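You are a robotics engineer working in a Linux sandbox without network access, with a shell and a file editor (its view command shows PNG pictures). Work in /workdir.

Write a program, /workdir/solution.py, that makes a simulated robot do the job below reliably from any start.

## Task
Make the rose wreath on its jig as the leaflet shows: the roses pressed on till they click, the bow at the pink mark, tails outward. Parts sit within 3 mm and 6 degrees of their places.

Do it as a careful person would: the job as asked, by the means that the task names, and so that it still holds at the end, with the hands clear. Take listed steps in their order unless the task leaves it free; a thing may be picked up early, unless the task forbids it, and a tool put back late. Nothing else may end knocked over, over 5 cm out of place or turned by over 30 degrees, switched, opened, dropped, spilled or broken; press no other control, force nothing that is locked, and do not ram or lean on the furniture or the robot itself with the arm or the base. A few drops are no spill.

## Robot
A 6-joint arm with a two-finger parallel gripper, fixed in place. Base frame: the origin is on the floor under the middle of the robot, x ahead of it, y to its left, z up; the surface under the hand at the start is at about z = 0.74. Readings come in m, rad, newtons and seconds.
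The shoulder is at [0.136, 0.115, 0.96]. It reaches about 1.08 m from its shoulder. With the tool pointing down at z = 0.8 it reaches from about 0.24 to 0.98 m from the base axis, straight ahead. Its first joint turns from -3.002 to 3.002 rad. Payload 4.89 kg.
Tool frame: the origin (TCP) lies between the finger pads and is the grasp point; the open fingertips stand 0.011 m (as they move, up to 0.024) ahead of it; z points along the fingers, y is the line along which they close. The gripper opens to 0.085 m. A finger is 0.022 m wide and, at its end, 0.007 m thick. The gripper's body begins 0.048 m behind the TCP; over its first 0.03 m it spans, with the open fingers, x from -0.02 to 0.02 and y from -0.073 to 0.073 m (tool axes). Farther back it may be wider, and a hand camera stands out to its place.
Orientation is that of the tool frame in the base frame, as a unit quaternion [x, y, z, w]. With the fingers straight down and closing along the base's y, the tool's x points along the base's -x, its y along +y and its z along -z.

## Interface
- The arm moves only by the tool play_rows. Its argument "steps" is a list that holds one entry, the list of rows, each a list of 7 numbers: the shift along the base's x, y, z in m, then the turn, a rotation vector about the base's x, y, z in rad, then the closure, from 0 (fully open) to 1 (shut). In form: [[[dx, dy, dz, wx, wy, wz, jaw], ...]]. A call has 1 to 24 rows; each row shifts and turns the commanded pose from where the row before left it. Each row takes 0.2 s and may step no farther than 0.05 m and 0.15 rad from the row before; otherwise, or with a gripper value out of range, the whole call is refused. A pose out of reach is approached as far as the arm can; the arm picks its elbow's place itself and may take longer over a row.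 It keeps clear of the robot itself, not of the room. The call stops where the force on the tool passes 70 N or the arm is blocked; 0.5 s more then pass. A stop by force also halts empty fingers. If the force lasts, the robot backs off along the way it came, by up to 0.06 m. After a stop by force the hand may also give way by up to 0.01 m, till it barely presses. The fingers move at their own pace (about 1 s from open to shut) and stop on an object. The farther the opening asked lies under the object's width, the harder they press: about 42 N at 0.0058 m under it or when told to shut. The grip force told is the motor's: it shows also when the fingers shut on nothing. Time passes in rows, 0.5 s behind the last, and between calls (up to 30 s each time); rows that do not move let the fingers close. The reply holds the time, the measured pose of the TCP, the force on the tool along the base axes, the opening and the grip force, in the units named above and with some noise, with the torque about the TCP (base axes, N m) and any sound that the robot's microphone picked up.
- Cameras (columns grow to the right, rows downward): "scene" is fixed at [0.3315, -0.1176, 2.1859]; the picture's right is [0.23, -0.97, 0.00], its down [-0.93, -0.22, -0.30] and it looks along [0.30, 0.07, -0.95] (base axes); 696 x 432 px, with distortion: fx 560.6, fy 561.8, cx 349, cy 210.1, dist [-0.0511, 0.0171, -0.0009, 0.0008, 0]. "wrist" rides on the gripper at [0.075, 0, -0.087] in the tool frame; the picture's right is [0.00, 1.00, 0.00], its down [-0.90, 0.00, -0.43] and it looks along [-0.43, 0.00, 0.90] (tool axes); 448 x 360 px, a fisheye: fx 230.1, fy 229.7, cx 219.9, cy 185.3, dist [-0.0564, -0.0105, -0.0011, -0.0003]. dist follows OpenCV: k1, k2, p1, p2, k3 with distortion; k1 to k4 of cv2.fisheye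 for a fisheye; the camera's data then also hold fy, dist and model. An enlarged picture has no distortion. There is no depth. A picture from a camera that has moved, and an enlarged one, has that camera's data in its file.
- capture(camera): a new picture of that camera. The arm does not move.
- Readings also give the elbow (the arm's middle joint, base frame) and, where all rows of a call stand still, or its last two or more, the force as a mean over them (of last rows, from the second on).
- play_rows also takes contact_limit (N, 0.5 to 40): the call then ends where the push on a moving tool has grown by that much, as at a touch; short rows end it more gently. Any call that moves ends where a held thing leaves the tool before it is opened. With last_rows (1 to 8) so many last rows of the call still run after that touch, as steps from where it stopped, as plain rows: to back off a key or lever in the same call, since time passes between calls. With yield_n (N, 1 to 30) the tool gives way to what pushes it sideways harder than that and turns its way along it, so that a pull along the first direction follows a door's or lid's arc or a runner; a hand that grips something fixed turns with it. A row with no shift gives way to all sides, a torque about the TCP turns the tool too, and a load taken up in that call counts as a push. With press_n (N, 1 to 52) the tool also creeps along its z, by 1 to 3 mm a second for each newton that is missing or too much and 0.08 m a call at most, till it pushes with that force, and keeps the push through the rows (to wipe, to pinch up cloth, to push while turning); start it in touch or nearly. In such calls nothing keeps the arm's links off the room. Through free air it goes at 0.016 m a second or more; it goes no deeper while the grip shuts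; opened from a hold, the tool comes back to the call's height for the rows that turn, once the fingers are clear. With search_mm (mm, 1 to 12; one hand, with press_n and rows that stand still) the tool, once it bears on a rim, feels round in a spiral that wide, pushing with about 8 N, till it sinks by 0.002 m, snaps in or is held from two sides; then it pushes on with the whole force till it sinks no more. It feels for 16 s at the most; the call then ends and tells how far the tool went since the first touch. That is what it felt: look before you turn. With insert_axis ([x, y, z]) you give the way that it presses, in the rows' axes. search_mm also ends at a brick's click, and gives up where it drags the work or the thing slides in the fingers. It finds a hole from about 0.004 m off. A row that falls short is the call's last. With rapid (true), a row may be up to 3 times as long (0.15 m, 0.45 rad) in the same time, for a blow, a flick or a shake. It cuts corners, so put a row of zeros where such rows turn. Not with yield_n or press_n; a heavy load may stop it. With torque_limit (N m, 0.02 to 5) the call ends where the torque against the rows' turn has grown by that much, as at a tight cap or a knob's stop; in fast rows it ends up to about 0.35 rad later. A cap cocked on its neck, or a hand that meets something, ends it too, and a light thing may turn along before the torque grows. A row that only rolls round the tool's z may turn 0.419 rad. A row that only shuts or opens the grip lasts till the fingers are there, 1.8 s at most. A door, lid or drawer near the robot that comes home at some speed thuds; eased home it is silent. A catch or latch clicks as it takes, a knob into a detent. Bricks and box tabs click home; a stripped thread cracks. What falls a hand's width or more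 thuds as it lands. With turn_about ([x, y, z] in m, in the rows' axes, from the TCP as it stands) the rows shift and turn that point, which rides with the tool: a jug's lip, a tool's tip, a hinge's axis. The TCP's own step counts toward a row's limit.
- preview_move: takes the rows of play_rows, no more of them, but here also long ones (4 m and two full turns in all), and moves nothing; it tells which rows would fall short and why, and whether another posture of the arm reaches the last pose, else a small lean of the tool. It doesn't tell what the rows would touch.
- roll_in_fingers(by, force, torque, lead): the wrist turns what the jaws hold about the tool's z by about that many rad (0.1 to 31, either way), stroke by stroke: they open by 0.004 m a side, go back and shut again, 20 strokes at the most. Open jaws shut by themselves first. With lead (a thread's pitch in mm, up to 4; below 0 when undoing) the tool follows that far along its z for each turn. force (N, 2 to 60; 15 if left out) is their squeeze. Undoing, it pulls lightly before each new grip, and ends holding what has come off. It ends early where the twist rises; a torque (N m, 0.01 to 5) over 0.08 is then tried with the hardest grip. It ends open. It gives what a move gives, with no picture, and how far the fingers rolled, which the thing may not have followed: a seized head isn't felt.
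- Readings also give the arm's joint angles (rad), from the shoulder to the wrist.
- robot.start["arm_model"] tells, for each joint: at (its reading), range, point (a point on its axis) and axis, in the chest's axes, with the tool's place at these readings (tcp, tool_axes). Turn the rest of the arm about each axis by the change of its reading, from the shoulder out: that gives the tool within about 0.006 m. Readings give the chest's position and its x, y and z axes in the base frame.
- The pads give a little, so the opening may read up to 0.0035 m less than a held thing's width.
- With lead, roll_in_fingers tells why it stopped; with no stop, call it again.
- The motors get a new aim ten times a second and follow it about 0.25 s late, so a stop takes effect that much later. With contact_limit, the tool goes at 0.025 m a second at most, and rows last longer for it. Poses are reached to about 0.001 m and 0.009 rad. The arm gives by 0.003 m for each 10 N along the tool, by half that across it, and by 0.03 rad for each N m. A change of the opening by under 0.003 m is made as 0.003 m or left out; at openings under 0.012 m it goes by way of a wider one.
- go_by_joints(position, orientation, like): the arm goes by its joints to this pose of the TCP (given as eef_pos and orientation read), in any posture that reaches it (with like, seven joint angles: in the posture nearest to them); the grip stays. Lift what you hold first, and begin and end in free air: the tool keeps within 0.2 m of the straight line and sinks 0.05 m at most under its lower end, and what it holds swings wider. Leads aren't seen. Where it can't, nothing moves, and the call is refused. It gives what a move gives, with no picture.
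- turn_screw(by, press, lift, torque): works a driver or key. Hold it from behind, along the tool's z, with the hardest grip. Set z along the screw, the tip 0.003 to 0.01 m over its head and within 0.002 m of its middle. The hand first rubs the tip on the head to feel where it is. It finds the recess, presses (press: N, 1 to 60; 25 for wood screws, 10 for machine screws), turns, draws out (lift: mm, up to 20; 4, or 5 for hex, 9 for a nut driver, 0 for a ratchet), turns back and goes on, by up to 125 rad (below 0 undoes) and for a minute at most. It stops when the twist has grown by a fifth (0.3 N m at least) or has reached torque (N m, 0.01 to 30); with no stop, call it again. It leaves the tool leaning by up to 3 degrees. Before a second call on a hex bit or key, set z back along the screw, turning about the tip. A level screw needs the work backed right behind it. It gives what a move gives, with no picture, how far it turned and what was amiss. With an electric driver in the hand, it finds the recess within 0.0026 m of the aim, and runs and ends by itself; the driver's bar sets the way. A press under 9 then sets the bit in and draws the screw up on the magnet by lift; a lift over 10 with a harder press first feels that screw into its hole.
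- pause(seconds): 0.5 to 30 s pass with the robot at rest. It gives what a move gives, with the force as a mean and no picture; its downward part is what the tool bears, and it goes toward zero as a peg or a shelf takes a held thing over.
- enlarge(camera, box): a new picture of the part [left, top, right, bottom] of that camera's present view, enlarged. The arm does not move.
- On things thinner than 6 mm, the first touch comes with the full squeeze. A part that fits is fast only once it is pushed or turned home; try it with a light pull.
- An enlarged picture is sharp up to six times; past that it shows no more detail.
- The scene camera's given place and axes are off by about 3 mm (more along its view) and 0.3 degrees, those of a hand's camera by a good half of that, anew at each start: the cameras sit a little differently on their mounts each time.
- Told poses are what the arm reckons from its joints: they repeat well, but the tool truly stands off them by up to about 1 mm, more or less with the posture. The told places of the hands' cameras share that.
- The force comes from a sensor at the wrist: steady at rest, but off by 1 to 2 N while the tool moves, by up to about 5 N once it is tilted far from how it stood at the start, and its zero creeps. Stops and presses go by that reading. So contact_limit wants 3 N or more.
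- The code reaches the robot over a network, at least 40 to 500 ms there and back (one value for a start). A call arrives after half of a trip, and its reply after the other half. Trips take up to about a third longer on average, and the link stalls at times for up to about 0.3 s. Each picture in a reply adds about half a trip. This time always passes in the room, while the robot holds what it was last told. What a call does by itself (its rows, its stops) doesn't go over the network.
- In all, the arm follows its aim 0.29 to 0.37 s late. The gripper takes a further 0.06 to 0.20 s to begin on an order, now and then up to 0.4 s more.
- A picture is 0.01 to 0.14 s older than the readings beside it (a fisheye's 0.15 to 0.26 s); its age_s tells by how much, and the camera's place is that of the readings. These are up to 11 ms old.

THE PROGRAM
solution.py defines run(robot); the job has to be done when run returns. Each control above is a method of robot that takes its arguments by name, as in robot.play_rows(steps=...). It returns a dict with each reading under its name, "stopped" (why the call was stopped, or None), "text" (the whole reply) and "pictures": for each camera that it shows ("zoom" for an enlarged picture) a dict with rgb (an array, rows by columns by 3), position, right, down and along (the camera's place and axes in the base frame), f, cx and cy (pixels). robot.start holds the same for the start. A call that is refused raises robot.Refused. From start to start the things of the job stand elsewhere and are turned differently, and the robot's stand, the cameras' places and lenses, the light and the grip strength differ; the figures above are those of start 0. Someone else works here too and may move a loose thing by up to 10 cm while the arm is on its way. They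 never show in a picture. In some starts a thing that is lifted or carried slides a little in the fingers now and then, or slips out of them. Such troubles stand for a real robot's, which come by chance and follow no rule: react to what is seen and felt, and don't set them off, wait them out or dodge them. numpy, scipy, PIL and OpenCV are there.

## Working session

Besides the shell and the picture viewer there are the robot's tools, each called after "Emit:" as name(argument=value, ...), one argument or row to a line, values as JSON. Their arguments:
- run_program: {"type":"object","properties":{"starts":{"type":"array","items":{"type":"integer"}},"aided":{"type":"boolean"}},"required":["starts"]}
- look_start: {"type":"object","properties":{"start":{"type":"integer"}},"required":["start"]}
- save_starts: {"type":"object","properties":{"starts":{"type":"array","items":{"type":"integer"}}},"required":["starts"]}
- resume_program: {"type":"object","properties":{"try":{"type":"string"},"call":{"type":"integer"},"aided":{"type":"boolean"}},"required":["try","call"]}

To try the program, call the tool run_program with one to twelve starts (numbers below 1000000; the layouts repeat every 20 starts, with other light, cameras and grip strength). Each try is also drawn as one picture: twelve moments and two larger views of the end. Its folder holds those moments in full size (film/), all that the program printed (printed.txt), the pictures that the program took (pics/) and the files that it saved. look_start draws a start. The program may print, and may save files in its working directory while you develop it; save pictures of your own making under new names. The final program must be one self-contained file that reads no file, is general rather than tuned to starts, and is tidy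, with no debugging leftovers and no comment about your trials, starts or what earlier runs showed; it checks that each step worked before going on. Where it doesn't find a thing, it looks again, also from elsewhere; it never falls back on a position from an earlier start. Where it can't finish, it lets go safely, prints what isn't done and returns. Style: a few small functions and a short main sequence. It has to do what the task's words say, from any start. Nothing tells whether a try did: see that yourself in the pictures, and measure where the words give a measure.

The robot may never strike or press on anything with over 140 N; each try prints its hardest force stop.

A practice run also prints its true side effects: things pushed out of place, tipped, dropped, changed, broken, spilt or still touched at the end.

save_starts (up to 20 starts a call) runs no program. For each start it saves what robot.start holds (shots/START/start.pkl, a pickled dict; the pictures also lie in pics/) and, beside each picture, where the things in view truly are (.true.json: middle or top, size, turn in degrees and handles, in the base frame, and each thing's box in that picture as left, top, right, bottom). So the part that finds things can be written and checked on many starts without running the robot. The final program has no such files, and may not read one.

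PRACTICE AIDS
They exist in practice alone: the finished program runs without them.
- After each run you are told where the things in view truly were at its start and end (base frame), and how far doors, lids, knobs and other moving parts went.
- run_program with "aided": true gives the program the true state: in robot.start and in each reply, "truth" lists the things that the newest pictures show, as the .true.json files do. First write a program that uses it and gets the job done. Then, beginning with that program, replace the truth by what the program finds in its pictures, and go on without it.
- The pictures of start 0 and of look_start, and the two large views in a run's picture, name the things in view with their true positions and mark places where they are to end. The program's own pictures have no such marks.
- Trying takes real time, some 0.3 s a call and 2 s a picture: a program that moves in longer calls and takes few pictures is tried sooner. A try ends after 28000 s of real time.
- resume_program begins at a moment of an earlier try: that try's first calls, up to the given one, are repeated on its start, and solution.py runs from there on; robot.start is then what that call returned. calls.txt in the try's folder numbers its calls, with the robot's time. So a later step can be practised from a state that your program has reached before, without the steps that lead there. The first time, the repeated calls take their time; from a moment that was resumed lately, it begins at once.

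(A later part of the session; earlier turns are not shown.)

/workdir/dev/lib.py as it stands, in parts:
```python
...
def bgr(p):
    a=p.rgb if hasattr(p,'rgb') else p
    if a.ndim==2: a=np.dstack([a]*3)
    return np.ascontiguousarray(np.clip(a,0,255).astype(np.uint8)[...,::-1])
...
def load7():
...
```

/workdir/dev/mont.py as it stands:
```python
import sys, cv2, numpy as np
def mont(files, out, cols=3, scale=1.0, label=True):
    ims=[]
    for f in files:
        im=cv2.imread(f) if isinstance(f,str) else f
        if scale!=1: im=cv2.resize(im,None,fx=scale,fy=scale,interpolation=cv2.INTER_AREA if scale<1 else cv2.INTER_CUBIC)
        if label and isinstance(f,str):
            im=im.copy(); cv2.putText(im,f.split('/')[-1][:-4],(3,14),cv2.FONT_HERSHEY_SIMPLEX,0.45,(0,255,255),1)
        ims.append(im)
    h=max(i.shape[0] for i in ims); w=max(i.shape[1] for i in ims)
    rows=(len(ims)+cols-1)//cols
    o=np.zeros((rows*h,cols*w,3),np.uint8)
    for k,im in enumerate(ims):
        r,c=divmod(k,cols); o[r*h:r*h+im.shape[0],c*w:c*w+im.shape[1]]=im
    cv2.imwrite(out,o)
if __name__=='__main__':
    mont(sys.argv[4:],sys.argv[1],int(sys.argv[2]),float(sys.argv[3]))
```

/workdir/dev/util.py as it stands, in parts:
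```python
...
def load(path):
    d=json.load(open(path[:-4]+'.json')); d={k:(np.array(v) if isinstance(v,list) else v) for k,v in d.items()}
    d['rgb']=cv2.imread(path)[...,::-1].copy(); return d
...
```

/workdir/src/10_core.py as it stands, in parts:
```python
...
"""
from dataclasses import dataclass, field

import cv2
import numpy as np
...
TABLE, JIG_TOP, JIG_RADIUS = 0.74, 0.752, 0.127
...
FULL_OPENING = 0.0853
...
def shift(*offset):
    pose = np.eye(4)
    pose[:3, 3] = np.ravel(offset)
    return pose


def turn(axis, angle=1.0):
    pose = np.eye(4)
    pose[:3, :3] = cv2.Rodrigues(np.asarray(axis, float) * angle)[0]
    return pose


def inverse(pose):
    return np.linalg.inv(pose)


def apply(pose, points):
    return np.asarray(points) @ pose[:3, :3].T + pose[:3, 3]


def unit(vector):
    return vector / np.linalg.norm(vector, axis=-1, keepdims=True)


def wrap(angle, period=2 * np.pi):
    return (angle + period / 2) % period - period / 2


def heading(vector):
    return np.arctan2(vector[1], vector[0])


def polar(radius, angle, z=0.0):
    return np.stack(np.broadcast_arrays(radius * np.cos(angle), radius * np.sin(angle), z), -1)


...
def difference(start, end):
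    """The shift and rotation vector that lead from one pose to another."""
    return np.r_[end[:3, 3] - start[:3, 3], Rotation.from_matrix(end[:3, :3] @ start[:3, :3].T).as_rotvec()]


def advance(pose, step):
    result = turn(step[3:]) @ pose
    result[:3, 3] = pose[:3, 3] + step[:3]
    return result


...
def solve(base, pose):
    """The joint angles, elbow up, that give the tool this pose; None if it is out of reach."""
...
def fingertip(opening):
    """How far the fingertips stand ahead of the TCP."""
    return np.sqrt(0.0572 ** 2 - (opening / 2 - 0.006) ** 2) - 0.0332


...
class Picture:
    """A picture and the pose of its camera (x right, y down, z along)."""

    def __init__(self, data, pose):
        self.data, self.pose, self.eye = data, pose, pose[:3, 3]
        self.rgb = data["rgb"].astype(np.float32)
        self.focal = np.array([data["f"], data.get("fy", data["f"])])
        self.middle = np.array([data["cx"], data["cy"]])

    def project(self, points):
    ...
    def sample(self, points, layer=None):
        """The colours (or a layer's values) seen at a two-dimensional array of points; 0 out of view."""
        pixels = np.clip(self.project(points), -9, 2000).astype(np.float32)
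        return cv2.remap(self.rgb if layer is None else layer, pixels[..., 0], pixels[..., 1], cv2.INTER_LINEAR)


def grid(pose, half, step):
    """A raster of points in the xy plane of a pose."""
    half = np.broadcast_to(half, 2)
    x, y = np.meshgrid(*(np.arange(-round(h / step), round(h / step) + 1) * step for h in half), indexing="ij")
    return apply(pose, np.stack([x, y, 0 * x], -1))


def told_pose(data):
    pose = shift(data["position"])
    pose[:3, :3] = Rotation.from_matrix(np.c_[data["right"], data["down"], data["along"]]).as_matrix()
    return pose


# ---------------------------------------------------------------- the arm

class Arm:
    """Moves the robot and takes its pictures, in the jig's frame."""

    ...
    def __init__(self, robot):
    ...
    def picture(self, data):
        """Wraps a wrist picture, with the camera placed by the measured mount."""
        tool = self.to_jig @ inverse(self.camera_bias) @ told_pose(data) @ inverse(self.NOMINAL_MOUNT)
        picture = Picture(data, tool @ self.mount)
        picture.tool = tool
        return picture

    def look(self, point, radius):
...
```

View /tmp/a.png

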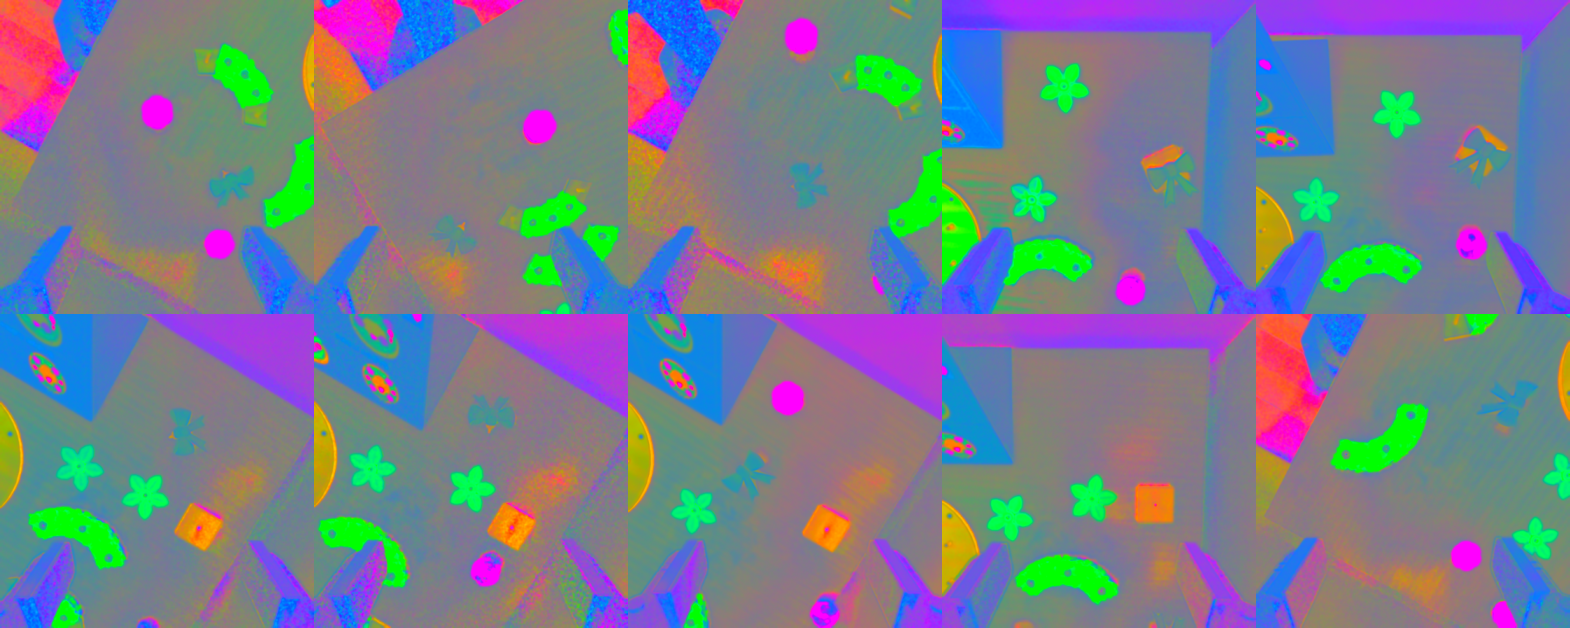

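```bash
cd /workdir
python3 - <<'E'
s=open('/workdir/src/10_core.py').read()
s=s.replace('''    def __init__(self, data, pose):
        self.data, self.pose, self.eye = data, pose, pose[:3, 3]
''','''    def __init__(self, data, pose, tool=None, opening=FULL_OPENING):
        self.data, self.pose, self.eye, self.tool, self.opening = data, pose, pose[:3, 3], tool, opening
''')
s=s.replace('''        return cv2.remap(self.rgb if layer is None else layer, pixels[..., 0], pixels[..., 1], cv2.INTER_LINEAR)
''','''        return cv2.remap(self.rgb if layer is None else layer, pixels[..., 0], pixels[..., 1], cv2.INTER_LINEAR)

    @cached_property
    def tones(self):
        """Lightness, red against green, and green against blue, with the camera's tone curve undone."""
        rgb = cv2.GaussianBlur(self.rgb, (0, 0), 1.0)
        red, green, blue = np.moveaxis(np.log(rgb + 9) - 0.65 * np.log(289 - rgb), -1, 0)
        return np.dstack([(red + green + blue) / 3, red - green, green - blue])

    def shows(self, points):
        """Which points lie inside the picture and not behind a finger."""
        pixels = self.project(points)
        seen = np.all((pixels > 2) & (pixels < np.subtract(self.rgb.shape[1::-1], 3)), -1)
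        eye, local = apply(inverse(self.tool), self.eye), apply(inverse(self.tool), points)
        for face in (0.0125, -0.0125):
            share = (eye[0] - face) / np.maximum(eye[0] - local[..., 0], 1e-6)
            _, y, z = np.moveaxis(eye + share[..., None] * (local - eye), -1, 0)
            seen &= ~((share < 1) & (abs(y) > self.opening / 2 - 0.0015) & (z < fingertip(self.opening) + 0.002))
        return seen
''')
s=s.replace('''        picture = Picture(data, tool @ self.mount)
        picture.tool = tool
        return picture
''','''        return Picture(data, tool @ self.mount, tool, self.reading["opening"])
''')
s=s.replace("from dataclasses import dataclass, field\n","from dataclasses import dataclass, field\nfrom functools import cached_property\n")
open('/workdir/src/10_core.py','w').write(s)
E
cat > src/30_fit.py <<'E'


# ---------------------------------------------------------------- fitting a part's outline to pictures

@dataclass
class Lump:
    """A convex bit of a part, and the mix of tones in which it is higher than what lies round it."""
    points: np.ndarray
    contrast: tuple
    inlaid: bool = False


def lathe(*profile, centre=(0, 0, 0)):
    """Points on circles (radius, height) about an upright axis."""
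    return np.vstack([polar(radius, np.arange(40) * np.pi / 20, height) for radius, height in profile]) + centre


def outline(picture, lumps, pose, spacing=0.0012):
    """Places on the outline that a part at this pose shows, their outward normals and their contrasts."""
    hulls = []
    for lump in lumps:
        points = apply(pose, lump.points)
        hulls.append(points[cv2.convexHull(np.float32(picture.project(points)), returnPoints=False)[:, 0]])
    walls = [unit(np.cross(np.roll(hull, -1, 0) - picture.eye, hull - picture.eye)) for hull in hulls]
    rows = []
    for lump, hull, wall in zip(lumps, hulls, walls):
        loop = np.vstack([hull, hull[:1]])
        along = np.r_[0, np.cumsum(np.linalg.norm(np.cross(np.diff(loop, axis=0), unit(hull - picture.eye)), axis=1))]
        count = max(int(along[-1] / spacing), 20)
        stops = (np.arange(count) + 0.5) * along[-1] / count
        places = np.column_stack([np.interp(stops, along, axis) for axis in loop.T])
        normals = wall[np.searchsorted(along, stops) - 1]
        seen = picture.shows(places + 0.001 * normals)
        for other, other_wall in zip(lumps, walls):
            if other is not lump and not lump.inlaid and not other.inlaid:
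                seen &= ((places + 0.001 * normals - picture.eye) @ other_wall.T).max(1) > 0
        rows.append(np.c_[places, normals, np.tile(lump.contrast, (count, 1))][seen])
    return np.split(np.vstack(rows), 3, axis=1)


def steps_across(picture, places, normals, contrasts, offsets):
    """How strongly the picture steps down, in each place's own contrast, at offsets along its normal."""
    spots = places[:, None] + offsets[:, None] * normals[:, None]
    inner, outer = (picture.sample(spots + side * normals[:, None], picture.tones) for side in (-0.0006, 0.0006))
    return np.einsum("nkc,nc->nk", inner - outer, contrasts)


def agreement(pictures, lumps, pose):
    """How much of a part's outline lies on clear edges, from 0 to 1."""
    scores = []
    for picture in pictures:
        edge = outline(picture, lumps, pose)
        if len(edge[0]):
            scores.extend(np.clip(steps_across(picture, *edge, np.array([-0.0005, 0, 0.0005])).max(1), 0, 1))
    return np.sum(scores) / max(len(scores), 30)


def search(picture, lumps, poses, half, step=0.0015):
    """For each pose the shift across the table, up to half, that matches best: (score, pose), best first."""
    shifts = grid(np.eye(4), half, step).reshape(-1, 3)
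    results = []
    for pose in poses:
        places, normals, contrasts = outline(picture, lumps, pose, 0.003)
        if len(places):
            inner, outer = (picture.sample((places + side * step * normals)[:, None] + shifts, picture.tones)
                            for side in (-0.8, 0.8))
            score = np.clip(np.einsum("nkc,nc->nk", inner - outer, contrasts), -1, 1).sum(0) / max(len(places), 30)
            results.append((score.max(), shift(shifts[score.argmax()]) @ pose))
    return sorted(results, key=lambda result: -result[0])


def refine(pictures, lumps, pose, slack, reaches=(0.003, 0.002, 0.0015, 0.001, 0.001)):
    """Moves a part till its outline lies on the pictures' edges; slack: how freely it may shift and turn."""
    start = pose
    for reach in reaches:
        levers, gaps, weights = [], [], []
        offsets = np.linspace(-reach, reach, 21)
        for picture in pictures:
            places, normals, contrasts = outline(picture, lumps, pose)
            if len(places):
                steps = steps_across(picture, places, normals, contrasts, offsets)
                peaks = np.maximum(steps - 0.6 * steps.max(1, keepdims=True), 0) + 1e-9
                levers.append(np.c_[normals, np.cross(places - pose[:3, 3], normals)])
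                gaps.append(peaks @ offsets / peaks.sum(1))
                weights.append(np.clip(steps.max(1), 0, 1) ** 2 / 0.0012 ** 2)
        if not levers:
            break
        levers, gaps, weights = map(np.concatenate, (levers, gaps, weights))
        stiffness, step = 1 / np.square(slack), np.zeros(6)
        for _ in range(4):
            trust = weights / (1 + ((gaps - levers @ step) / (0.4 * reach)) ** 2)
            step = np.linalg.solve(levers.T * trust @ levers + np.diag(stiffness),
                                   levers.T * trust @ gaps + stiffness * difference(pose, start))
        pose = advance(pose, step)
    return pose
E
cat >> dev/lib.py <<'E'
def draw(p,lumps,pose,gain=None,col=(0,255,255)):
    a=p.rgb*(gain or min(3,130/np.median(p.rgb[...,0])))
    im=bgr(a); pl=outline(p,lumps,pose)[0]
    for u in p.project(pl):
        x,y=int(round(u[0])),int(round(u[1]))
        if 0<=x<im.shape[1] and 0<=y<im.shape[0]: im[y,x]=col; im[y,max(x-1,0)]=col
    return im
E
cat > dev/t8.py <<'E'
exec(open('/workdir/dev/lib.py').read())
import time
D=load7()
def arc(angle,r,h=0.0225):
    out=[]
    for a,(ro,ri) in ((-angle,r),(0,(0.006,0.0032)),(angle,r)):
        c=polar(0.088,a,h)-[0.088,0,0]
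        out+=[Lump(lathe((ro,0),centre=c),(0.5,3,0),True),Lump(lathe((ri,0),centre=c),(-1,0,0),True)]
    return out
M={'dowelled boxwood arc':arc(0.4,(0.0063,0.0034)),'plain boxwood arc':arc(np.pi/4,(0.0072,0.0045))}
ims=[]
for s,R in D.items():
  for n,L in M.items():
    for p in R[n]:
        t=p.info['truth']; c=p.info['centre']; a=np.radians(t['yaw'])+heading(R['to_jig'][:3,0])
        T=shift(*c[:2],TABLE)@turn(Z,a)@shift(0.0125,0,0)
        t0=time.time()
        sc,P=search(p,L,[T@turn(Z,d) for d in np.arange(-4,5)*0.035],0.012)[0]
        P=refine([p],L,P,[.01,.01,.01,1e-4,1e-4,0.2])
        print(s,n[:5],round(sc,2),round(agreement([p],L,P),2),np.round(difference(np.eye(4),inverse(T)@P)*[1000,1000,1000,57.3,57.3,57.3],1),round(time.time()-t0,2))
        ims.append(draw(p,L,P))
mont(ims[4:8],'/tmp/a.png',2,1.3)
E
python3 dev/t8.py
```

```text
2 dowel 0.93 0.85 [ 3.2 -0.7 -4.2  0.  -0.  -0.3] 0.08
2 dowel 0.97 0.84 [ 1.8  0.8 -4.6 -0.  -0.   0.1] 0.06
2 plain 0.94 0.85 [ 2.4 -0.7 -0.4  0.  -0.   0.1] 0.06
2 plain 0.98 0.96 [ 2.2  0.4 -0.1  0.   0.  -0.2] 0.07
4 dowel 0.98 0.96 [ 2.   0.2 -2.9  0.  -0.   0.4] 0.06
4 dowel 0.98 0.96 [ 1.8 -0.4 -3.4  0.  -0.  -0.4] 0.06
4 plain 0.94 0.97 [ 1.9 -0.2 -0.  -0.   0.   0.6] 0.06
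4 plain 1.0 0.97 [ 1.7 -0.5  0.5  0.   0.  -0.5] 0.05
5 dowel 0.98 1.0 [ 1.6  0.3 -4.6  0.  -0.  -0.4] 0.05
5 dowel 0.98 1.0 [ 2.5 -0.1 -4.1 -0.  -0.  -0.2] 0.06
5 plain 0.98 0.99 [ 2.5 -0.2  0.1 -0.   0.  -0.4] 0.06
5 plain 0.99 0.99 [ 2.7 -0.2 -0.  -0.   0.  -0.5] 0.05
6 dowel 0.96 0.98 [ 2.4 -0.2 -3.8 -0.  -0.  -0.1] 0.06
6 dowel 0.99 0.96 [ 1.9 -0.3 -4.   0.  -0.   0.3] 0.05
6 plain 0.99 0.98 [ 2.5 -0.3  0.3 -0.   0.  -0.3] 0.05
6 plain 1.0 0.99 [ 2.4 -0.4 -0.  -0.   0.   0.1] 0.06
9 dowel 0.97 0.99 [ 3.1 -0.8 -4.  -0.  -0.  -0.2] 0.05
9 dowel 0.98 0.99 [ 3.   1.4 -3.8 -0.  -0.  -0.1] 0.05
9 plain 1.0 0.98 [ 1.7 -1.   0.1 -0.   0.  -0.2] 0.06
9 plain 1.0 0.98 [ 2.9 -0.1 -0.2  0.   0.   0.2] 0.06
10 dowel 1.0 1.0 [ 1.9  0.4 -4.3 -0.  -0.   0.3] 0.06
10 dowel 1.0 1.0 [ 2.4  0.1 -3.9 -0.  -0.  -0.3] 0.07
10 plain 1.0 0.99 [ 2.8  1.  -0.  -0.  -0.   0.5] 0.06
10 plain 0.99 0.99 [ 2.6 -0.2 -0.2 -0.   0.  -0.4] 0.06
15 dowel 0.97 0.92 [ 2.4  1.6 -3.   0.  -0.  -0.2] 0.06
15 dowel 0.99 0.96 [ 2.   0.6 -3.7  0.  -0.  -0.4] 0.06
15 plain 1.0 0.96 [ 1.4 -0.1  0.5 -0.  -0.  -0.3] 0.06
15 plain 0.97 0.93 [ 1.5  0.1  0.3  0.  -0.  -0.4] 0.07
17 dowel 1.0 1.0 [ 2.7  0.1 -3.8  0.  -0.  -0.4] 0.06
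17 dowel 0.98 0.99 [ 1.7  0.4 -3.9 -0.  -0.  -0.2] 0.06
17 plain 0.99 0.99 [ 2.3  0.8 -0.3 -0.  -0.   0.2] 0.06
17 plain 1.0 0.99 [ 1.3  0.2 -0.2 -0.  -0.  -0.2] 0.06
18 dowel 1.0 0.97 [ 2.2  0.5 -3.9  0.  -0.   0.5] 0.07
18 dowel 0.97 0.97 [ 2.8  0.5 -4.   0.  -0.   0.1] 0.06
18 plain 0.97 0.99 [ 2.  -0.1  0.1 -0.  -0.   0.5] 0.07
18 plain 1.0 0.97 [ 2.  -0.2 -0.2 -0.  -0.  -0.2] 0.06
19 dowel 0.98 0.99 [ 2.6 -1.4 -3.8 -0.  -0.  -0.5] 0.07
19 dowel 1.0 0.99 [ 4.3  0.  -3.5 -0.  -0.   0.1] 0.06
19 plain 0.95 0.97 [ 2.7 -0.9 -0.3 -0.  -0.   0.3] 0.06
19 plain 0.98 0.96 [ 1.7 -1.3  0.5 -0.   0.  -0. ] 0.06
```

```bash
cd /workdir && cat > dev/t9.py <<'E'
exec(open('/workdir/dev/lib.py').read())
D=load7()
F=pickle.load(open('dev/F2.pkl','rb')); print(type(F), {k:len(v) for k,v in F.items()} if isinstance(F,dict) else len(F))
def collar(h=0.004):
    leaf=np.array([[r,s*w,h] for r,w in ((0.011,0.004),(0.018,0.0105),(0.027,0.012),(0.035,0.008),(0.043,0)) for s in (-1,1)])
    return [Lump(apply(turn(Z,k*2*np.pi/5),leaf),(0,-4,0)) for k in range(5)]+[Lump(lathe((0.01,0),(0.01,0.012)),(0,-4,0))]
L=collar(); acc=[]
for s,R in D.items():
    for p in R['leaf collar']:
        t=p.info['truth']; c=p.info['centre']; a=np.radians(t['yaw'])+heading(R['to_jig'][:3,0])
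        T=shift(*c[:2],TABLE)
        sc,P=search(p,L,[T@turn(Z,d) for d in np.arange(12)*np.pi/30],0.012)[0]
        P=refine([p],L,P,[.01,.01,1e-5,1e-4,1e-4,0.2])
        d=difference(np.eye(4),inverse(T@turn(Z,a))@P); d[5]=wrap(d[5],2*np.pi/5)
        sl=np.arccos(unit(p.eye-c)[2])
        if s in (2,4): print(s,round(sc,2),round(agreement([p],L,P),2),np.round(d*[1000,1000,1000,57.3,57.3,57.3],1),round(sl,2))
        if sl<0.1:
            for k in range(5): acc.append(p.sample(grid(P@turn(Z,k*2*np.pi/5)@shift(0.02,0,0.004),(0.03,0.025),0.0001)))
m=bgr(np.mean(acc,0)*1.3)
for i in range(0,601,50): m[i,::3]=(255,255,255)
for i in range(0,501,50): m[::3,i]=(255,255,255)
cv2.imwrite('/tmp/a.png',m)
E
python3 dev/t9.py
```

```text
<class 'dict'> {'mark': 20, 'grip': 7, 'pins': 8, 'fing': 3, 'dowelled boxwood arc': 16, 'plain boxwood arc': 16, 'rose head': 4, 'berry pick': 4, 'bow': 5, 'room': 5}
2 0.58 0.6 [-4.3 -2.8  0.  -0.  -0.  -0.8] 0.81
2 0.54 0.52 [-3.1  0.8  0.   0.   0.   2.2] 0.01
2 0.55 0.56 [-4.8 -0.8  0.  -0.   0.   0.2] 0.01
2 0.57 0.54 [-3.6  1.6  0.   0.  -0.  -0.4] 0.02
4 0.59 0.54 [-3.8  0.2  0.   0.  -0.   1.8] 0.01
4 0.58 0.53 [-2.8 -0.6  0.   0.  -0.   1. ] 0.01
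4 0.57 0.52 [-4.2 -0.7  0.  -0.  -0.   1.6] 0.0
4 0.53 0.49 [-2.7  1.7  0.  -0.  -0.  -0.1] 0.0
```

View /tmp/a.png

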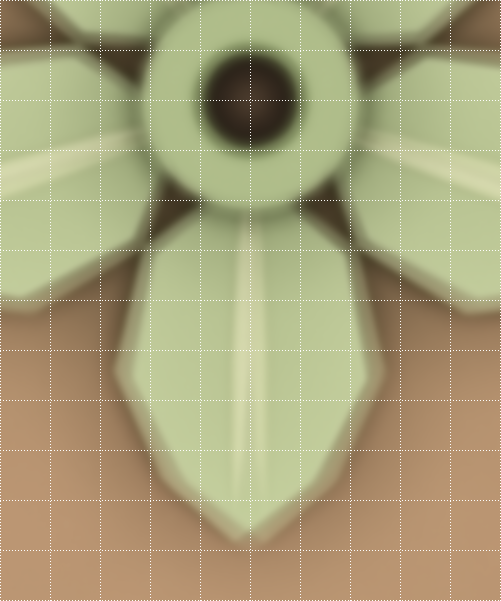

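```bash
cd /workdir && cat > dev/shape.py <<'E'
def edges_of(p,L,P,reach):
    pl,n,c=outline(p,L,P)
    if not len(pl): return pl,np.zeros(0)
    off=np.linspace(-reach,reach,21); st=steps_across(p,pl,n,c,off)
    pk=np.maximum(st-0.6*st.max(1,keepdims=True),0)+1e-9
    return pl+n*(pk@off/pk.sum(1))[:,None],np.clip(st.max(1),0,1)
def sdist(p,L,P,E):
    out=[]
    for l in L:
        pts=apply(P,l.points); h=pts[cv2.convexHull(np.float32(p.project(pts)),returnPoints=False)[:,0]]
        w=unit(np.cross(np.roll(h,-1,0)-p.eye,h-p.eye)); d=((E-p.eye)@w.T).max(1); out.append((l.inlaid,d))
    d=[np.min([d for i,d in out if not i],0)] if any(not i for i,_ in out) else []
    d=np.array(d+[d for i,d in out if i]); return d[np.abs(d).argmin(0),np.arange(len(E))]
def learn(make,theta,inst,reaches=(0.002,0.002,0.0015,0.0015,0.001,0.001),prior=0.003):
    """inst: list of [pictures,pose,slack]; joint fit via Schur complement"""
    theta=np.array(theta,float); th0=theta.copy()
    for reach in reaches:
        L=make(theta); H=np.eye(len(theta))/prior**2*1e-6; g=H@(th0-theta); tot=[]
        Ls=[make(theta+1e-4*e) for e in np.eye(len(theta))]
        for it in inst:
            pics,P,sl=it[:3]
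            P=it[1]=refine(pics,L,P,sl,(reach,reach))
            A,B,r=[],[],[]
            for p in pics:
                E,w=edges_of(p,L,P,reach)
                if not len(E): continue
                d=sdist(p,L,P,E); w=w/np.sqrt(1+(d/(0.4*reach))**2); tot+=list(abs(d[w>0.3]))
                A.append(np.array([(sdist(p,l,P,E)-d)/1e-4 for l in Ls]).T*w[:,None])
                B.append(np.array([(sdist(p,L,advance(P,e*1e-4),E)-d)/1e-4 for e in np.eye(6)]).T*w[:,None]); r.append(d*w)
            if not A: continue
            A,B,r=map(np.concatenate,(A,B,r))
            K=np.linalg.inv(B.T@B+np.diag(1e-6/np.square(sl)))
            H+=A.T@A-A.T@B@K@B.T@A; g+=-(A.T@r-A.T@B@K@B.T@r)
        theta=theta+np.clip(np.linalg.solve(H,g),-0.002,0.002)
        print(np.round(theta*1000,1),'med %.3f'%(np.median(tot)*1000),flush=True)
    return theta
def extra(R,c,r=0.03):
    return [p for p in R['survey'] if p.shows(c+polar(r,np.arange(6))).all()]
E
cat > dev/t9.py <<'E'
exec(open('/workdir/dev/lib.py').read()); exec(open('/workdir/dev/shape.py').read())
D=load7()
def collar(x):
    leaf=np.array([[r,s*w,h] for r,w,h in (x[0:3],x[3:6],x[6:9],x[9:12],(x[12],0,x[13])) for s in (-1,1)])
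    return [Lump(apply(turn(Z,k*2*np.pi/5),leaf),(0,-4,0)) for k in range(5)]+[Lump(lathe((x[14],0),(x[14],0.012)),(0,-4,0))]
x=np.array([10.5,4.5,4,14.5,10.2,4,27,12.8,4,37.5,8,4,44,4,10.5])/1000
L=collar(x); inst=[]
for s,R in D.items():
    for p in R['leaf collar']:
        c=p.info['centre']; T=shift(*c[:2],TABLE)
        sc,P=search(p,L,[T@turn(Z,d) for d in np.arange(12)*np.pi/30],0.012)[0]
        inst.append([[p]+extra(R,c),P,[.01,.01,1e-4,1e-4,1e-4,0.2]])
x=learn(collar,x,inst)
print([round(agreement(i[0][:1],collar(x),i[1]),2) for i in inst])
def rose(x):
    return [Lump(lathe((x[0],0.0),(x[1],0.012),(x[2],0.022),(x[3],x[4]),(x[5],x[6])),(0,2,-2))]
x=np.array([8,17,21.5,24.3,33,17,41])/1000
L=rose(x); inst=[]
for s,R in D.items():
    for p in R['rose head']:
        c=p.info['centre']; T=shift(*c[:2],TABLE)
        sc,P=search(p,L,[T],0.012)[0]
        inst.append([[p]+extra(R,c),P,[.01,.01,1e-4,1e-4,1e-4,1e-4],c])
x=learn(rose,x,inst)
print([round(agreement(i[0][:1],rose(x),i[1]),2) for i in inst])
print(np.round([(refine(i[0][:1],rose(x),i[1],i[2])[:2,3]-i[3][:2])*1000 for i in inst],1).T)
E
python3 dev/t9.py
```

```text
[11.   5.5  3.5 14.9 10.3  3.7 27.2 12.9  5.  37.8  7.8  4.9 44.3  4.4 10.8] med 0.205
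[11.2  5.8  2.9 15.1 10.4  3.8 27.3 12.8  5.2 37.9  7.8  5.1 44.3  4.4 10.8] med 0.127
[11.2  6.   2.7 15.3 10.4  3.8 27.3 12.8  5.3 37.9  7.7  5.2 44.3  4.4 10.8] med 0.113
[11.2  6.   2.7 15.3 10.4  3.8 27.3 12.8  5.3 37.9  7.7  5.2 44.3  4.4 10.8] med 0.110
[11.2  6.   2.6 15.3 10.4  3.8 27.3 12.8  5.3 37.9  7.7  5.2 44.3  4.4 10.8] med 0.087
[11.2  6.   2.6 15.3 10.4  3.8 27.3 12.8  5.3 37.9  7.7  5.2 44.3  4.3 10.8] med 0.086
[np.float64(0.89), np.float64(0.96), np.float64(0.95), np.float64(0.95), np.float64(0.97), np.float64(0.95), np.float64(0.93), np.float64(0.92), np.float64(0.91), np.float64(0.95), np.float64(0.97), np.float64(0.94), np.float64(0.93), np.float64(0.94), np.float64(0.95), np.float64(0.97), np.float64(0.94), np.float64(0.95), np.float64(0.94), np.float64(0.94), np.float64(0.95), np.float64(0.95), np.float64(0.95), np.float64(0.96), np.float64(0.74), np.float64(0.91), np.float64(0.95), np.float64(0.96), np.float64(0.96), np.float64(0.96), np.float64(0.96), np.float64(0.86), np.float64(0.95), np.float64(0.98), np.float64(0.94), np.float64(0.97), np.float64(0.94), np.float64(0.97), np.float64(0.96), np.float64(0.93)]
[ 8.  16.3 21.6 25.2 31.3 17.  41. ] med 0.806
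[ 7.1 15.7 21.2 25.6 30.7 17.4 41.3] med 0.599
[ 6.9 15.6 20.7 25.7 30.7 17.5 41.4] med 0.465
[ 7.1 15.4 21.5 25.8 30.8 17.4 41.8] med 0.440
[ 7.  15.5 21.3 25.9 30.8 17.6 41.8] med 0.330
[ 6.9 15.6 21.1 25.9 30.8 17.7 41.9] med 0.320
[np.float64(0.95), np.float64(0.95), np.float64(0.93), np.float64(0.91), np.float64(0.94), np.float64(0.92), np.float64(0.94), np.float64(0.92), np.float64(0.89), np.float64(0.95), np.float64(0.95), np.float64(0.94), np.float64(0.82), np.float64(0.95), np.float64(0.94), np.float64(0.93), np.float64(0.81), np.float64(0.95), np.float64(0.92), np.float64(0.93), np.float64(0.92), np.float64(0.95), np.float64(0.93), np.float64(0.92), np.float64(0.87), np.float64(0.94), np.float64(0.94), np.float64(0.92), np.float64(0.65), np.float64(0.66), np.float64(0.95), np.float64(0.91), np.float64(0.9), np.float64(0.68), np.float64(0.95), np.float64(0.92), np.float64(0.9), np.float64(0.92), np.float64(0.94), np.float64(0.94)]
[[ 0.8  0.6  0.3  1.1  0.5  0.8  0.5 -0.2  0.2  0.7  0.5  0.6  0.4  0.2 -0.2 -0.  -0.4  0.9  1.5  1.   0.5  0.2  0.4  0.5 -0.4 -0.3 -0.2 -0.5 -0.2  0.   0.7  0.9  0.5  0.2  0.5 -0.5 -0.9 -0.4  0.8
   1.2]
 [-0.3 -0.3 -0.3  0.9 -0.6  0.7  0.4  0.2 -0.7 -0.4 -0.6 -0.3  0.4 -0.2  0.4  0.3 -1.1 -0.2 -0.6 -0.8  0.3 -0.6  0.7  0.2  0.  -0.5 -0.2 -0.8  0.7  1.   0.8  0.6  0.8 -0.1  0.3  0.4 -2.2 -1.5 -1.1
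  -1.7]]
```

```bash
cd /workdir
cat > dev/t10.py <<'E'
exec(open('/workdir/dev/lib.py').read()); exec(open('/workdir/dev/shape.py').read())
D=load7()
def pick(x): return [Lump(lathe((x[0]*0.55,-x[1]),(x[0],-x[1]+0.002),(x[0],0)),(-1.5,0,0)),Lump(lathe((x[2],0),(x[2],x[3]),(x[2]*0.7,x[3]+0.002)),(-1.5,0,0))]
def berry(x):
    return pick(x)+[Lump(lathe((x[4],0.0155),(x[5],0.021),(x[6],0.029),(x[7],0.035),(0.004,x[8])),(0,1,-0.5))]
x=np.array([2.7,20,7,9,11,15,15,10.5,38.5])/1000
L=berry(x); inst=[]
for s,R in D.items():
    B=R['berry pick']
    for k in range(0,len(B),3):
        p=B[k]; t=p.info['truth']; c=p.info['centre']; T=shift(c)
        res=search(p,L,[T@turn(Z,d)@turn(Y,np.radians(t['tilt']))@shift(0,0,-0.009) for d in np.arange(48)*np.pi/24],0.005)
        sc,P=res[0]
        P=refine(B[k:k+3],L,P,[.01,.01,.01,.1,.1,.1])
        inst.append([B[k:k+3],P,[.01,.01,.01,.1,.1,.1],c,t,s,sc])
x=learn(berry,x,inst)
L=berry(x)
for i in inst: print(i[5],i[4]['tilt'],round(np.degrees(np.arccos(i[1][2,2]))),round(i[6],2),round(agreement(i[0],L,i[1]),2),np.round((apply(i[1],[0,0,0.009])-i[3])*1000,1),np.round(i[3],3))
mont([draw(p,L,i[1])[70:-70,70:-70] for i in (inst[2],inst[7],inst[11],inst[13],inst[15]) for p in i[0]],'/tmp/a.png',5,1)
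E
python3 dev/t10.py
```

```text
[ 2.9 19.4  7.3  9.5 11.9 15.3 15.  10.6 39.1] med 0.522
[ 3.  19.1  7.4  9.8 12.8 15.5 15.  10.8 39.5] med 0.429
[ 3.  19.   7.4 10.  13.3 15.6 15.  10.9 39.7] med 0.371
[ 3.  19.   7.4 10.1 13.7 15.6 15.1 10.9 39.8] med 0.356
[ 3.  19.   7.4 10.1 13.9 15.7 15.1 10.9 39.8] med 0.301
[ 3.  19.   7.4 10.  14.1 15.7 15.1 10.9 39.9] med 0.299
2 90 72 0.6 0.69 [ 1.5  1.3 -5.2] [-0.03   0.407  0.756]
2 90 91 0.61 0.88 [ 1.3  0.6 -1.5] [0.014 0.339 0.756]
4 90 76 0.54 0.72 [ 1.9  0.8 -4.9] [0.059 0.299 0.756]
4 90 91 0.57 0.82 [-1.2 -0.2 -1.5] [0.214 0.276 0.756]
5 90 89 0.75 0.93 [ 1.5 -0.3 -1.1] [-0.037  0.512  0.756]
5 90 91 0.44 0.81 [ 1.3  0.1 -0.8] [0.194 0.408 0.756]
6 90 91 0.56 0.86 [-1.1  0.2 -0.5] [-0.195  0.431  0.756]
6 90 90 0.47 0.5 [ 2.6  5.6 -2.2] [0.158 0.445 0.756]
9 90 91 0.51 0.83 [ 1.   0.7 -1. ] [-0.204  0.441  0.756]
9 90 91 0.5 0.82 [-0.4 -0.1 -0.6] [0.194 0.282 0.756]
10 135 127 0.58 0.64 [ 2.7  1.7 -0.4] [-0.016  0.423  0.765]
10 90 89 0.48 0.78 [-1.2  0.4 -0.5] [-0.011  0.397  0.756]
15 90 90 0.63 0.88 [-1.1 -0.4 -1.8] [-0.124  0.506  0.756]
15 90 90 0.55 0.81 [-0.4 -1.7 -2.4] [0.224 0.372 0.756]
17 90 91 0.73 0.93 [ 0.5  2.  -2. ] [-0.079  0.512  0.756]
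17 90 91 0.46 0.67 [-0.4  1.2 -1.1] [0.219 0.231 0.756]
18 90 90 0.5 0.83 [ 1.2  0.3 -0.7] [-0.127  0.487  0.756]
18 90 91 0.5 0.83 [ 0.9  1.1 -1.1] [0.09  0.293 0.756]
19 90 100 0.37 0.5 [-0.6  0.2  2.3] [0.094 0.451 0.756]
19 90 89 0.6 0.84 [ 1.  -2.9 -0.4] [0.083 0.211 0.756]
```

View /tmp/a.png

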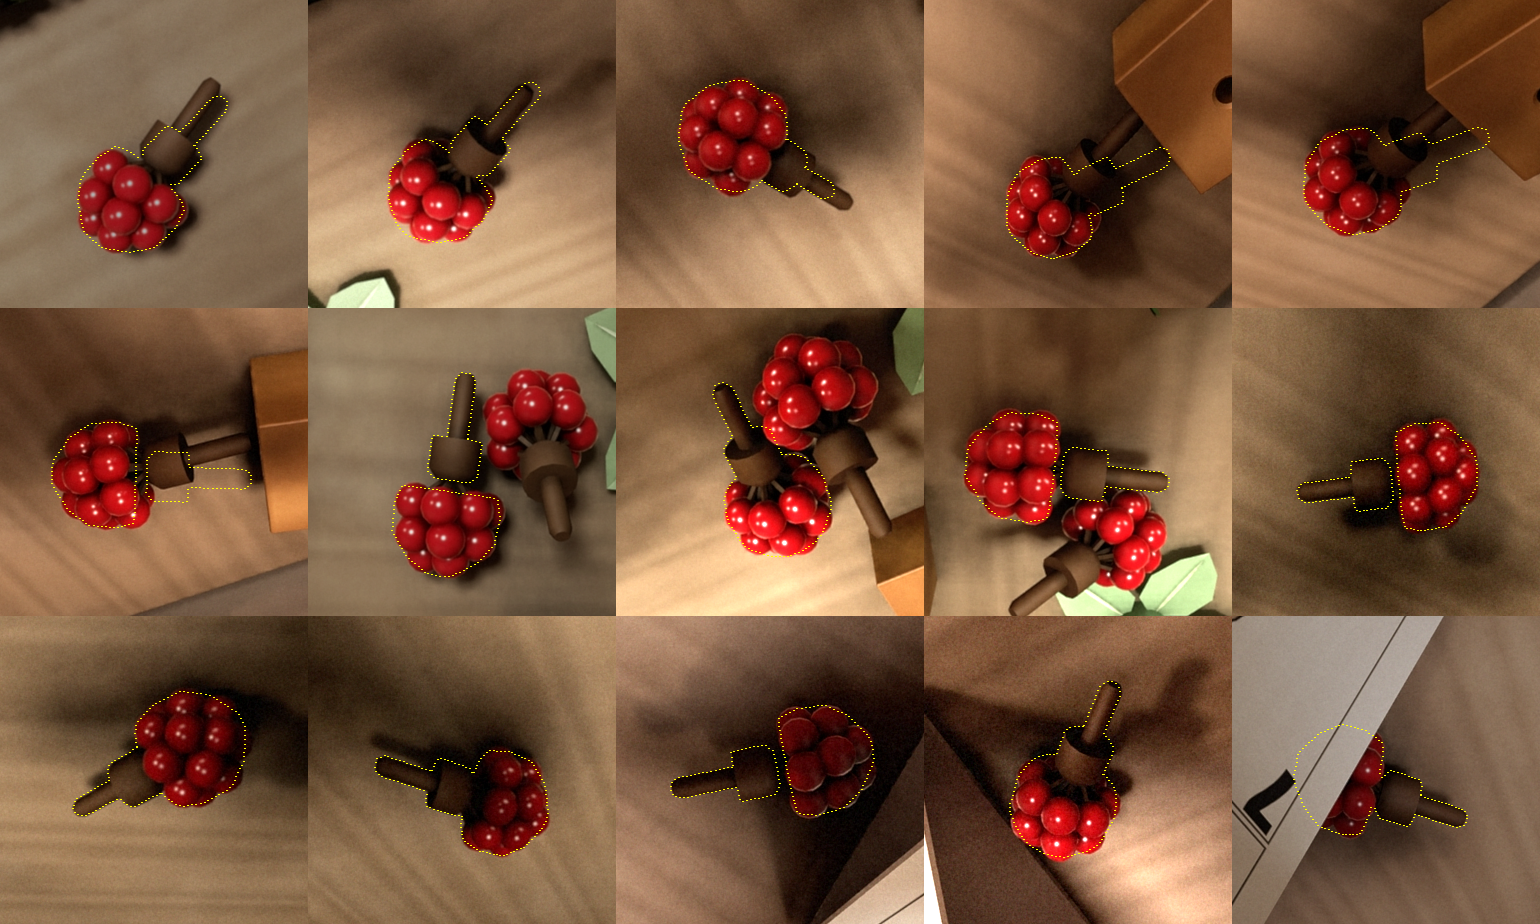

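```bash
cd /workdir
cat > dev/t11.py <<'E'
exec(open('/workdir/dev/lib.py').read())
D=load7()
ims=[]
for s,k in ((2,0),(4,0),(6,3),(15,3),(17,3),(19,0)):
    p=D[s]['berry pick'][k]
    t=p.tones-np.median(p.tones.reshape(-1,3),0)
    ims.append([bgr(p.rgb*1.5)[90:-90,90:-90],bgr(128+t[...,1]*400)[90:-90,90:-90],bgr(128+t[...,2]*400)[90:-90,90:-90]])
mont([r[j] for j in range(3) for r in ims],'/tmp/a.png',6,0.9)
E
python3 dev/t11.py
```

```text
(no output)
```

View /tmp/a.png

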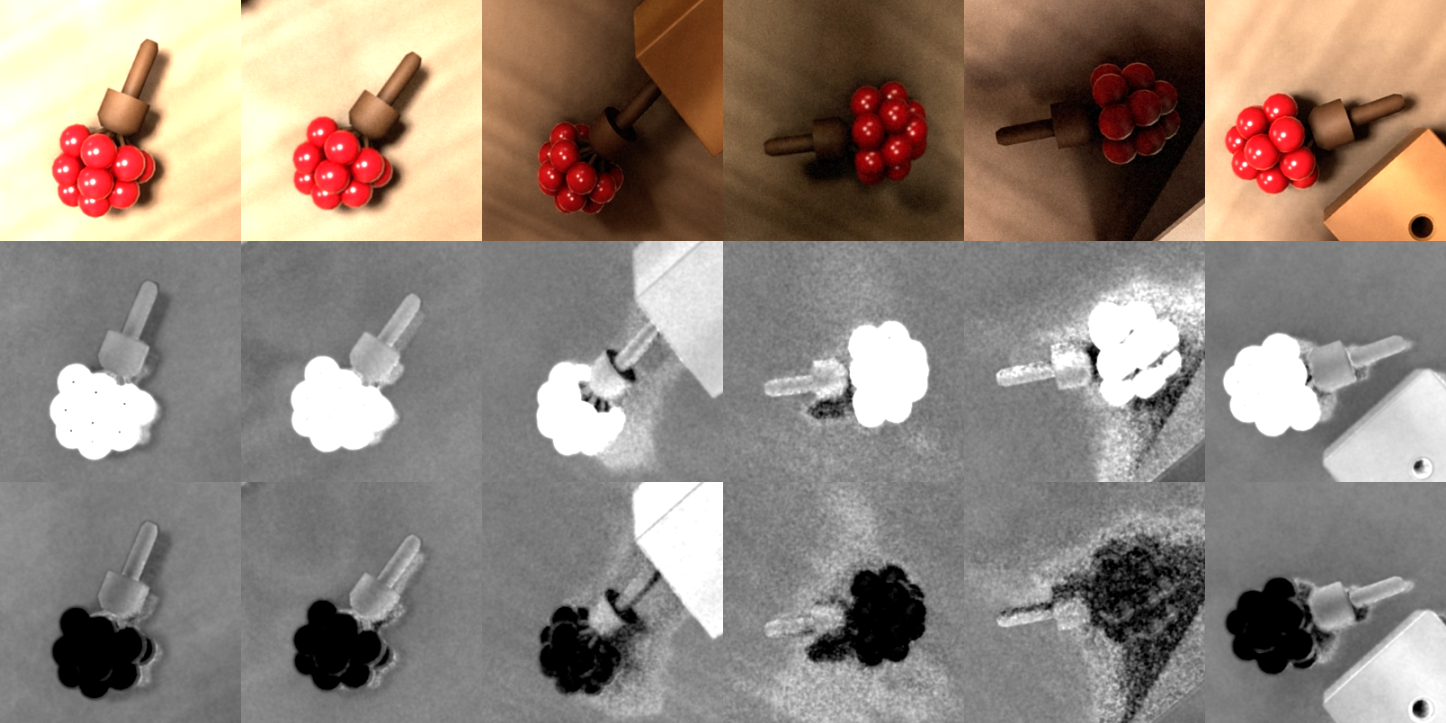

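```bash
cd /workdir && python3 - <<'E'
s=open('src/30_fit.py').read()
i,j=s.index('def search'),s.index('def refine')
s=s[:i]+'''def search(pictures, lumps, poses, half, step=0.0015):
    """Each pose, shifted across the table by up to half to where it matches best; the best comes first."""
    shifts = grid(np.eye(4), half, step).reshape(-1, 3)
    results = []
    for pose in poses:
        score, count = np.zeros(len(shifts)), 0
        for picture in pictures:
            places, normals, contrasts = outline(picture, lumps, pose, 0.003)
            if len(places):
                inner, outer = (picture.sample((places + side * step * normals)[:, None] + shifts, picture.tones)
                                for side in (-0.8, 0.8))
                score += np.clip(np.einsum("nkc,nc->nk", inner - outer, contrasts), -1, 1).sum(0)
                count += len(places)
        results.append((score.max() / max(count, 30), shift(shifts[score.argmax()]) @ pose))
    return [pose for _, pose in sorted(results, key=lambda result: -result[0])]


'''+s[j:]
open('src/30_fit.py','w').write(s)
E
cat > dev/t12.py <<'E'
exec(open('/workdir/dev/lib.py').read()); exec(open('/workdir/dev/shape.py').read())
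import time
D=load7()
BROWN=(-0.8,4,2); CREAM=(0.7,-7,0)
def pick(): return [Lump(lathe((0.0017,-0.019),(0.003,-0.017),(0.003,0)),BROWN),Lump(lathe((0.0074,0),(0.0074,0.01)),BROWN)]
L=pick()+[Lump(lathe((0.0141,0.0155),(0.0157,0.021),(0.0151,0.029),(0.0109,0.035),(0.004,0.0399)),(0,1,-0.5))]
for s,R in list(D.items())[:0]:
    B=R['berry pick']
    for k in range(0,len(B),3):
        p=B[k]; t=p.info['truth']; c=p.info['centre']; T=shift(c); t0=time.time()
        res=search(B[k:k+3],L,[T@turn(Z,d)@turn(Y,np.radians(t['tilt']))@shift(0,0,-0.009) for d in np.arange(48)*np.pi/24],0.005)
        P=max((refine(B[k:k+3],L,P,[.01,.01,.01,.1,.1,.1]) for P in res[:3]),key=lambda P:agreement(B[k:k+3],L,P))
        print(s,t['tilt'],round(np.degrees(np.arccos(P[2,2]))),round(agreement(B[k:k+3],L,P),2),np.round((apply(P,[0,0,0.009])-c)*1000,1),round(time.time()-t0,1))
def bow(x):
    kx,ky,k0,k1, w0,w1,w2,y1,y2,y3,a0,b0,a1,b1,a2,b2,c3,rx,ry0,ry1,rz,ox,oy,oz,ix,iy,iz,nx,ny=x
    knot=np.array([[sx*(kx-dx),sy*(ky-dy),z+dz*sz] for sx in(-1,1) for sy in(-1,1) for z,sz in((k0,1),(k1,-1)) for dx,dy,dz in((0,.003,.003),(.003,0,.003),(.003,.003,0))])
    out=[Lump(knot,CREAM)]
    for s in (-1,1):
        loop=[[sx*w,s*y,z] for sx in(-1,1) for w,y,z in((w0,0.007,a0),(w0,0.007,b0),(w1,y1,a1),(w1,y1,b1),(w2,y2,a2),(w2,y2,b2),(w2,y2+0.002,c3),(0,y3,c3))]
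        mid=[rx,s*(ry0+ry1)/2,rz]; notch=[nx,s*ny,rz+((oz+iz)/2-rz)*(nx-rx)/((ox+ix)/2-rx)]
        out+=[Lump(np.array(loop),CREAM),Lump(np.array([[rx,s*ry1,rz],mid,notch,[ox,s*oy,oz]]),CREAM),Lump(np.array([[rx,s*ry0,rz],mid,notch,[ix,s*iy,iz]]),CREAM)]
    return out
x=np.array([11,8,11,27, 7.5,13,16,24,33,37,17,21,14,29,18,28,23,9,0.3,8,14,57,29,10,55,12,10,48,18])/1000
L=bow(x)+pick(); inst=[]
for s,R in D.items():
    B=R['bow pick']; p=B[0]; t=p.info['truth']; c=p.info['centre']
    if s==6: B=B[:1]
    a=np.radians(t['yaw'])+heading(R['to_jig'][:3,0])
    best=[]
    T=[shift(c)@turn(Z,a+d)@turn(Y,np.radians(t['tilt']))@shift(-0.0205,0,-0.005) for d in (0,np.pi)]
    P=search(B,L,T,0.006)[0]
    P=refine(B,L,P,[.01,.01,.005,.05,.05,.1])
    print(s,t['tilt'],round(np.degrees(np.arccos(P[2,2]))),round(np.degrees(wrap(heading(P[:3,0])-a))),round(agreement(B,L,P),2),np.round(apply(inverse(P),c)*1000,1),P[2,3])
    inst.append([B,P,[.01,.01,.01,.1,.1,.1],c,t,s])
mont([draw(p,L,i[1])[30:-30,30:-30] for i in (inst[0],inst[1],inst[2],inst[5]) for p in i[0]],'/tmp/a.png',4,1)
E
python3 dev/t12.py
```

```text
2 2 4 -1 0.24 [22.5  6.9  4.3] 0.7702939157501181
4 28 29 1 0.21 [24.1  5.1  6.8] 0.7589586057603108
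5 2 3 -179 0.25 [23.4 -5.5  2.7] 0.7711193103718733
6 28 28 -180 0.21 [16.5 -5.9  3.8] 0.7572838083398095
9 28 29 -180 0.22 [22.7 -6.6  4.3] 0.7604153512024375
10 28 31 180 0.17 [23.1 -6.   7.5] 0.7583802743580657
15 28 29 -1 0.22 [20.3  5.3  6.4] 0.7573156019704659
17 28 29 -180 0.2 [21.7 -4.   8.1] 0.7564273219563821
18 28 30 178 0.19 [25.2 -5.8  5. ] 0.7613480294902473
19 28 31 -3 0.17 [25.6 -2.5  3.5] 0.7631286113005388
```

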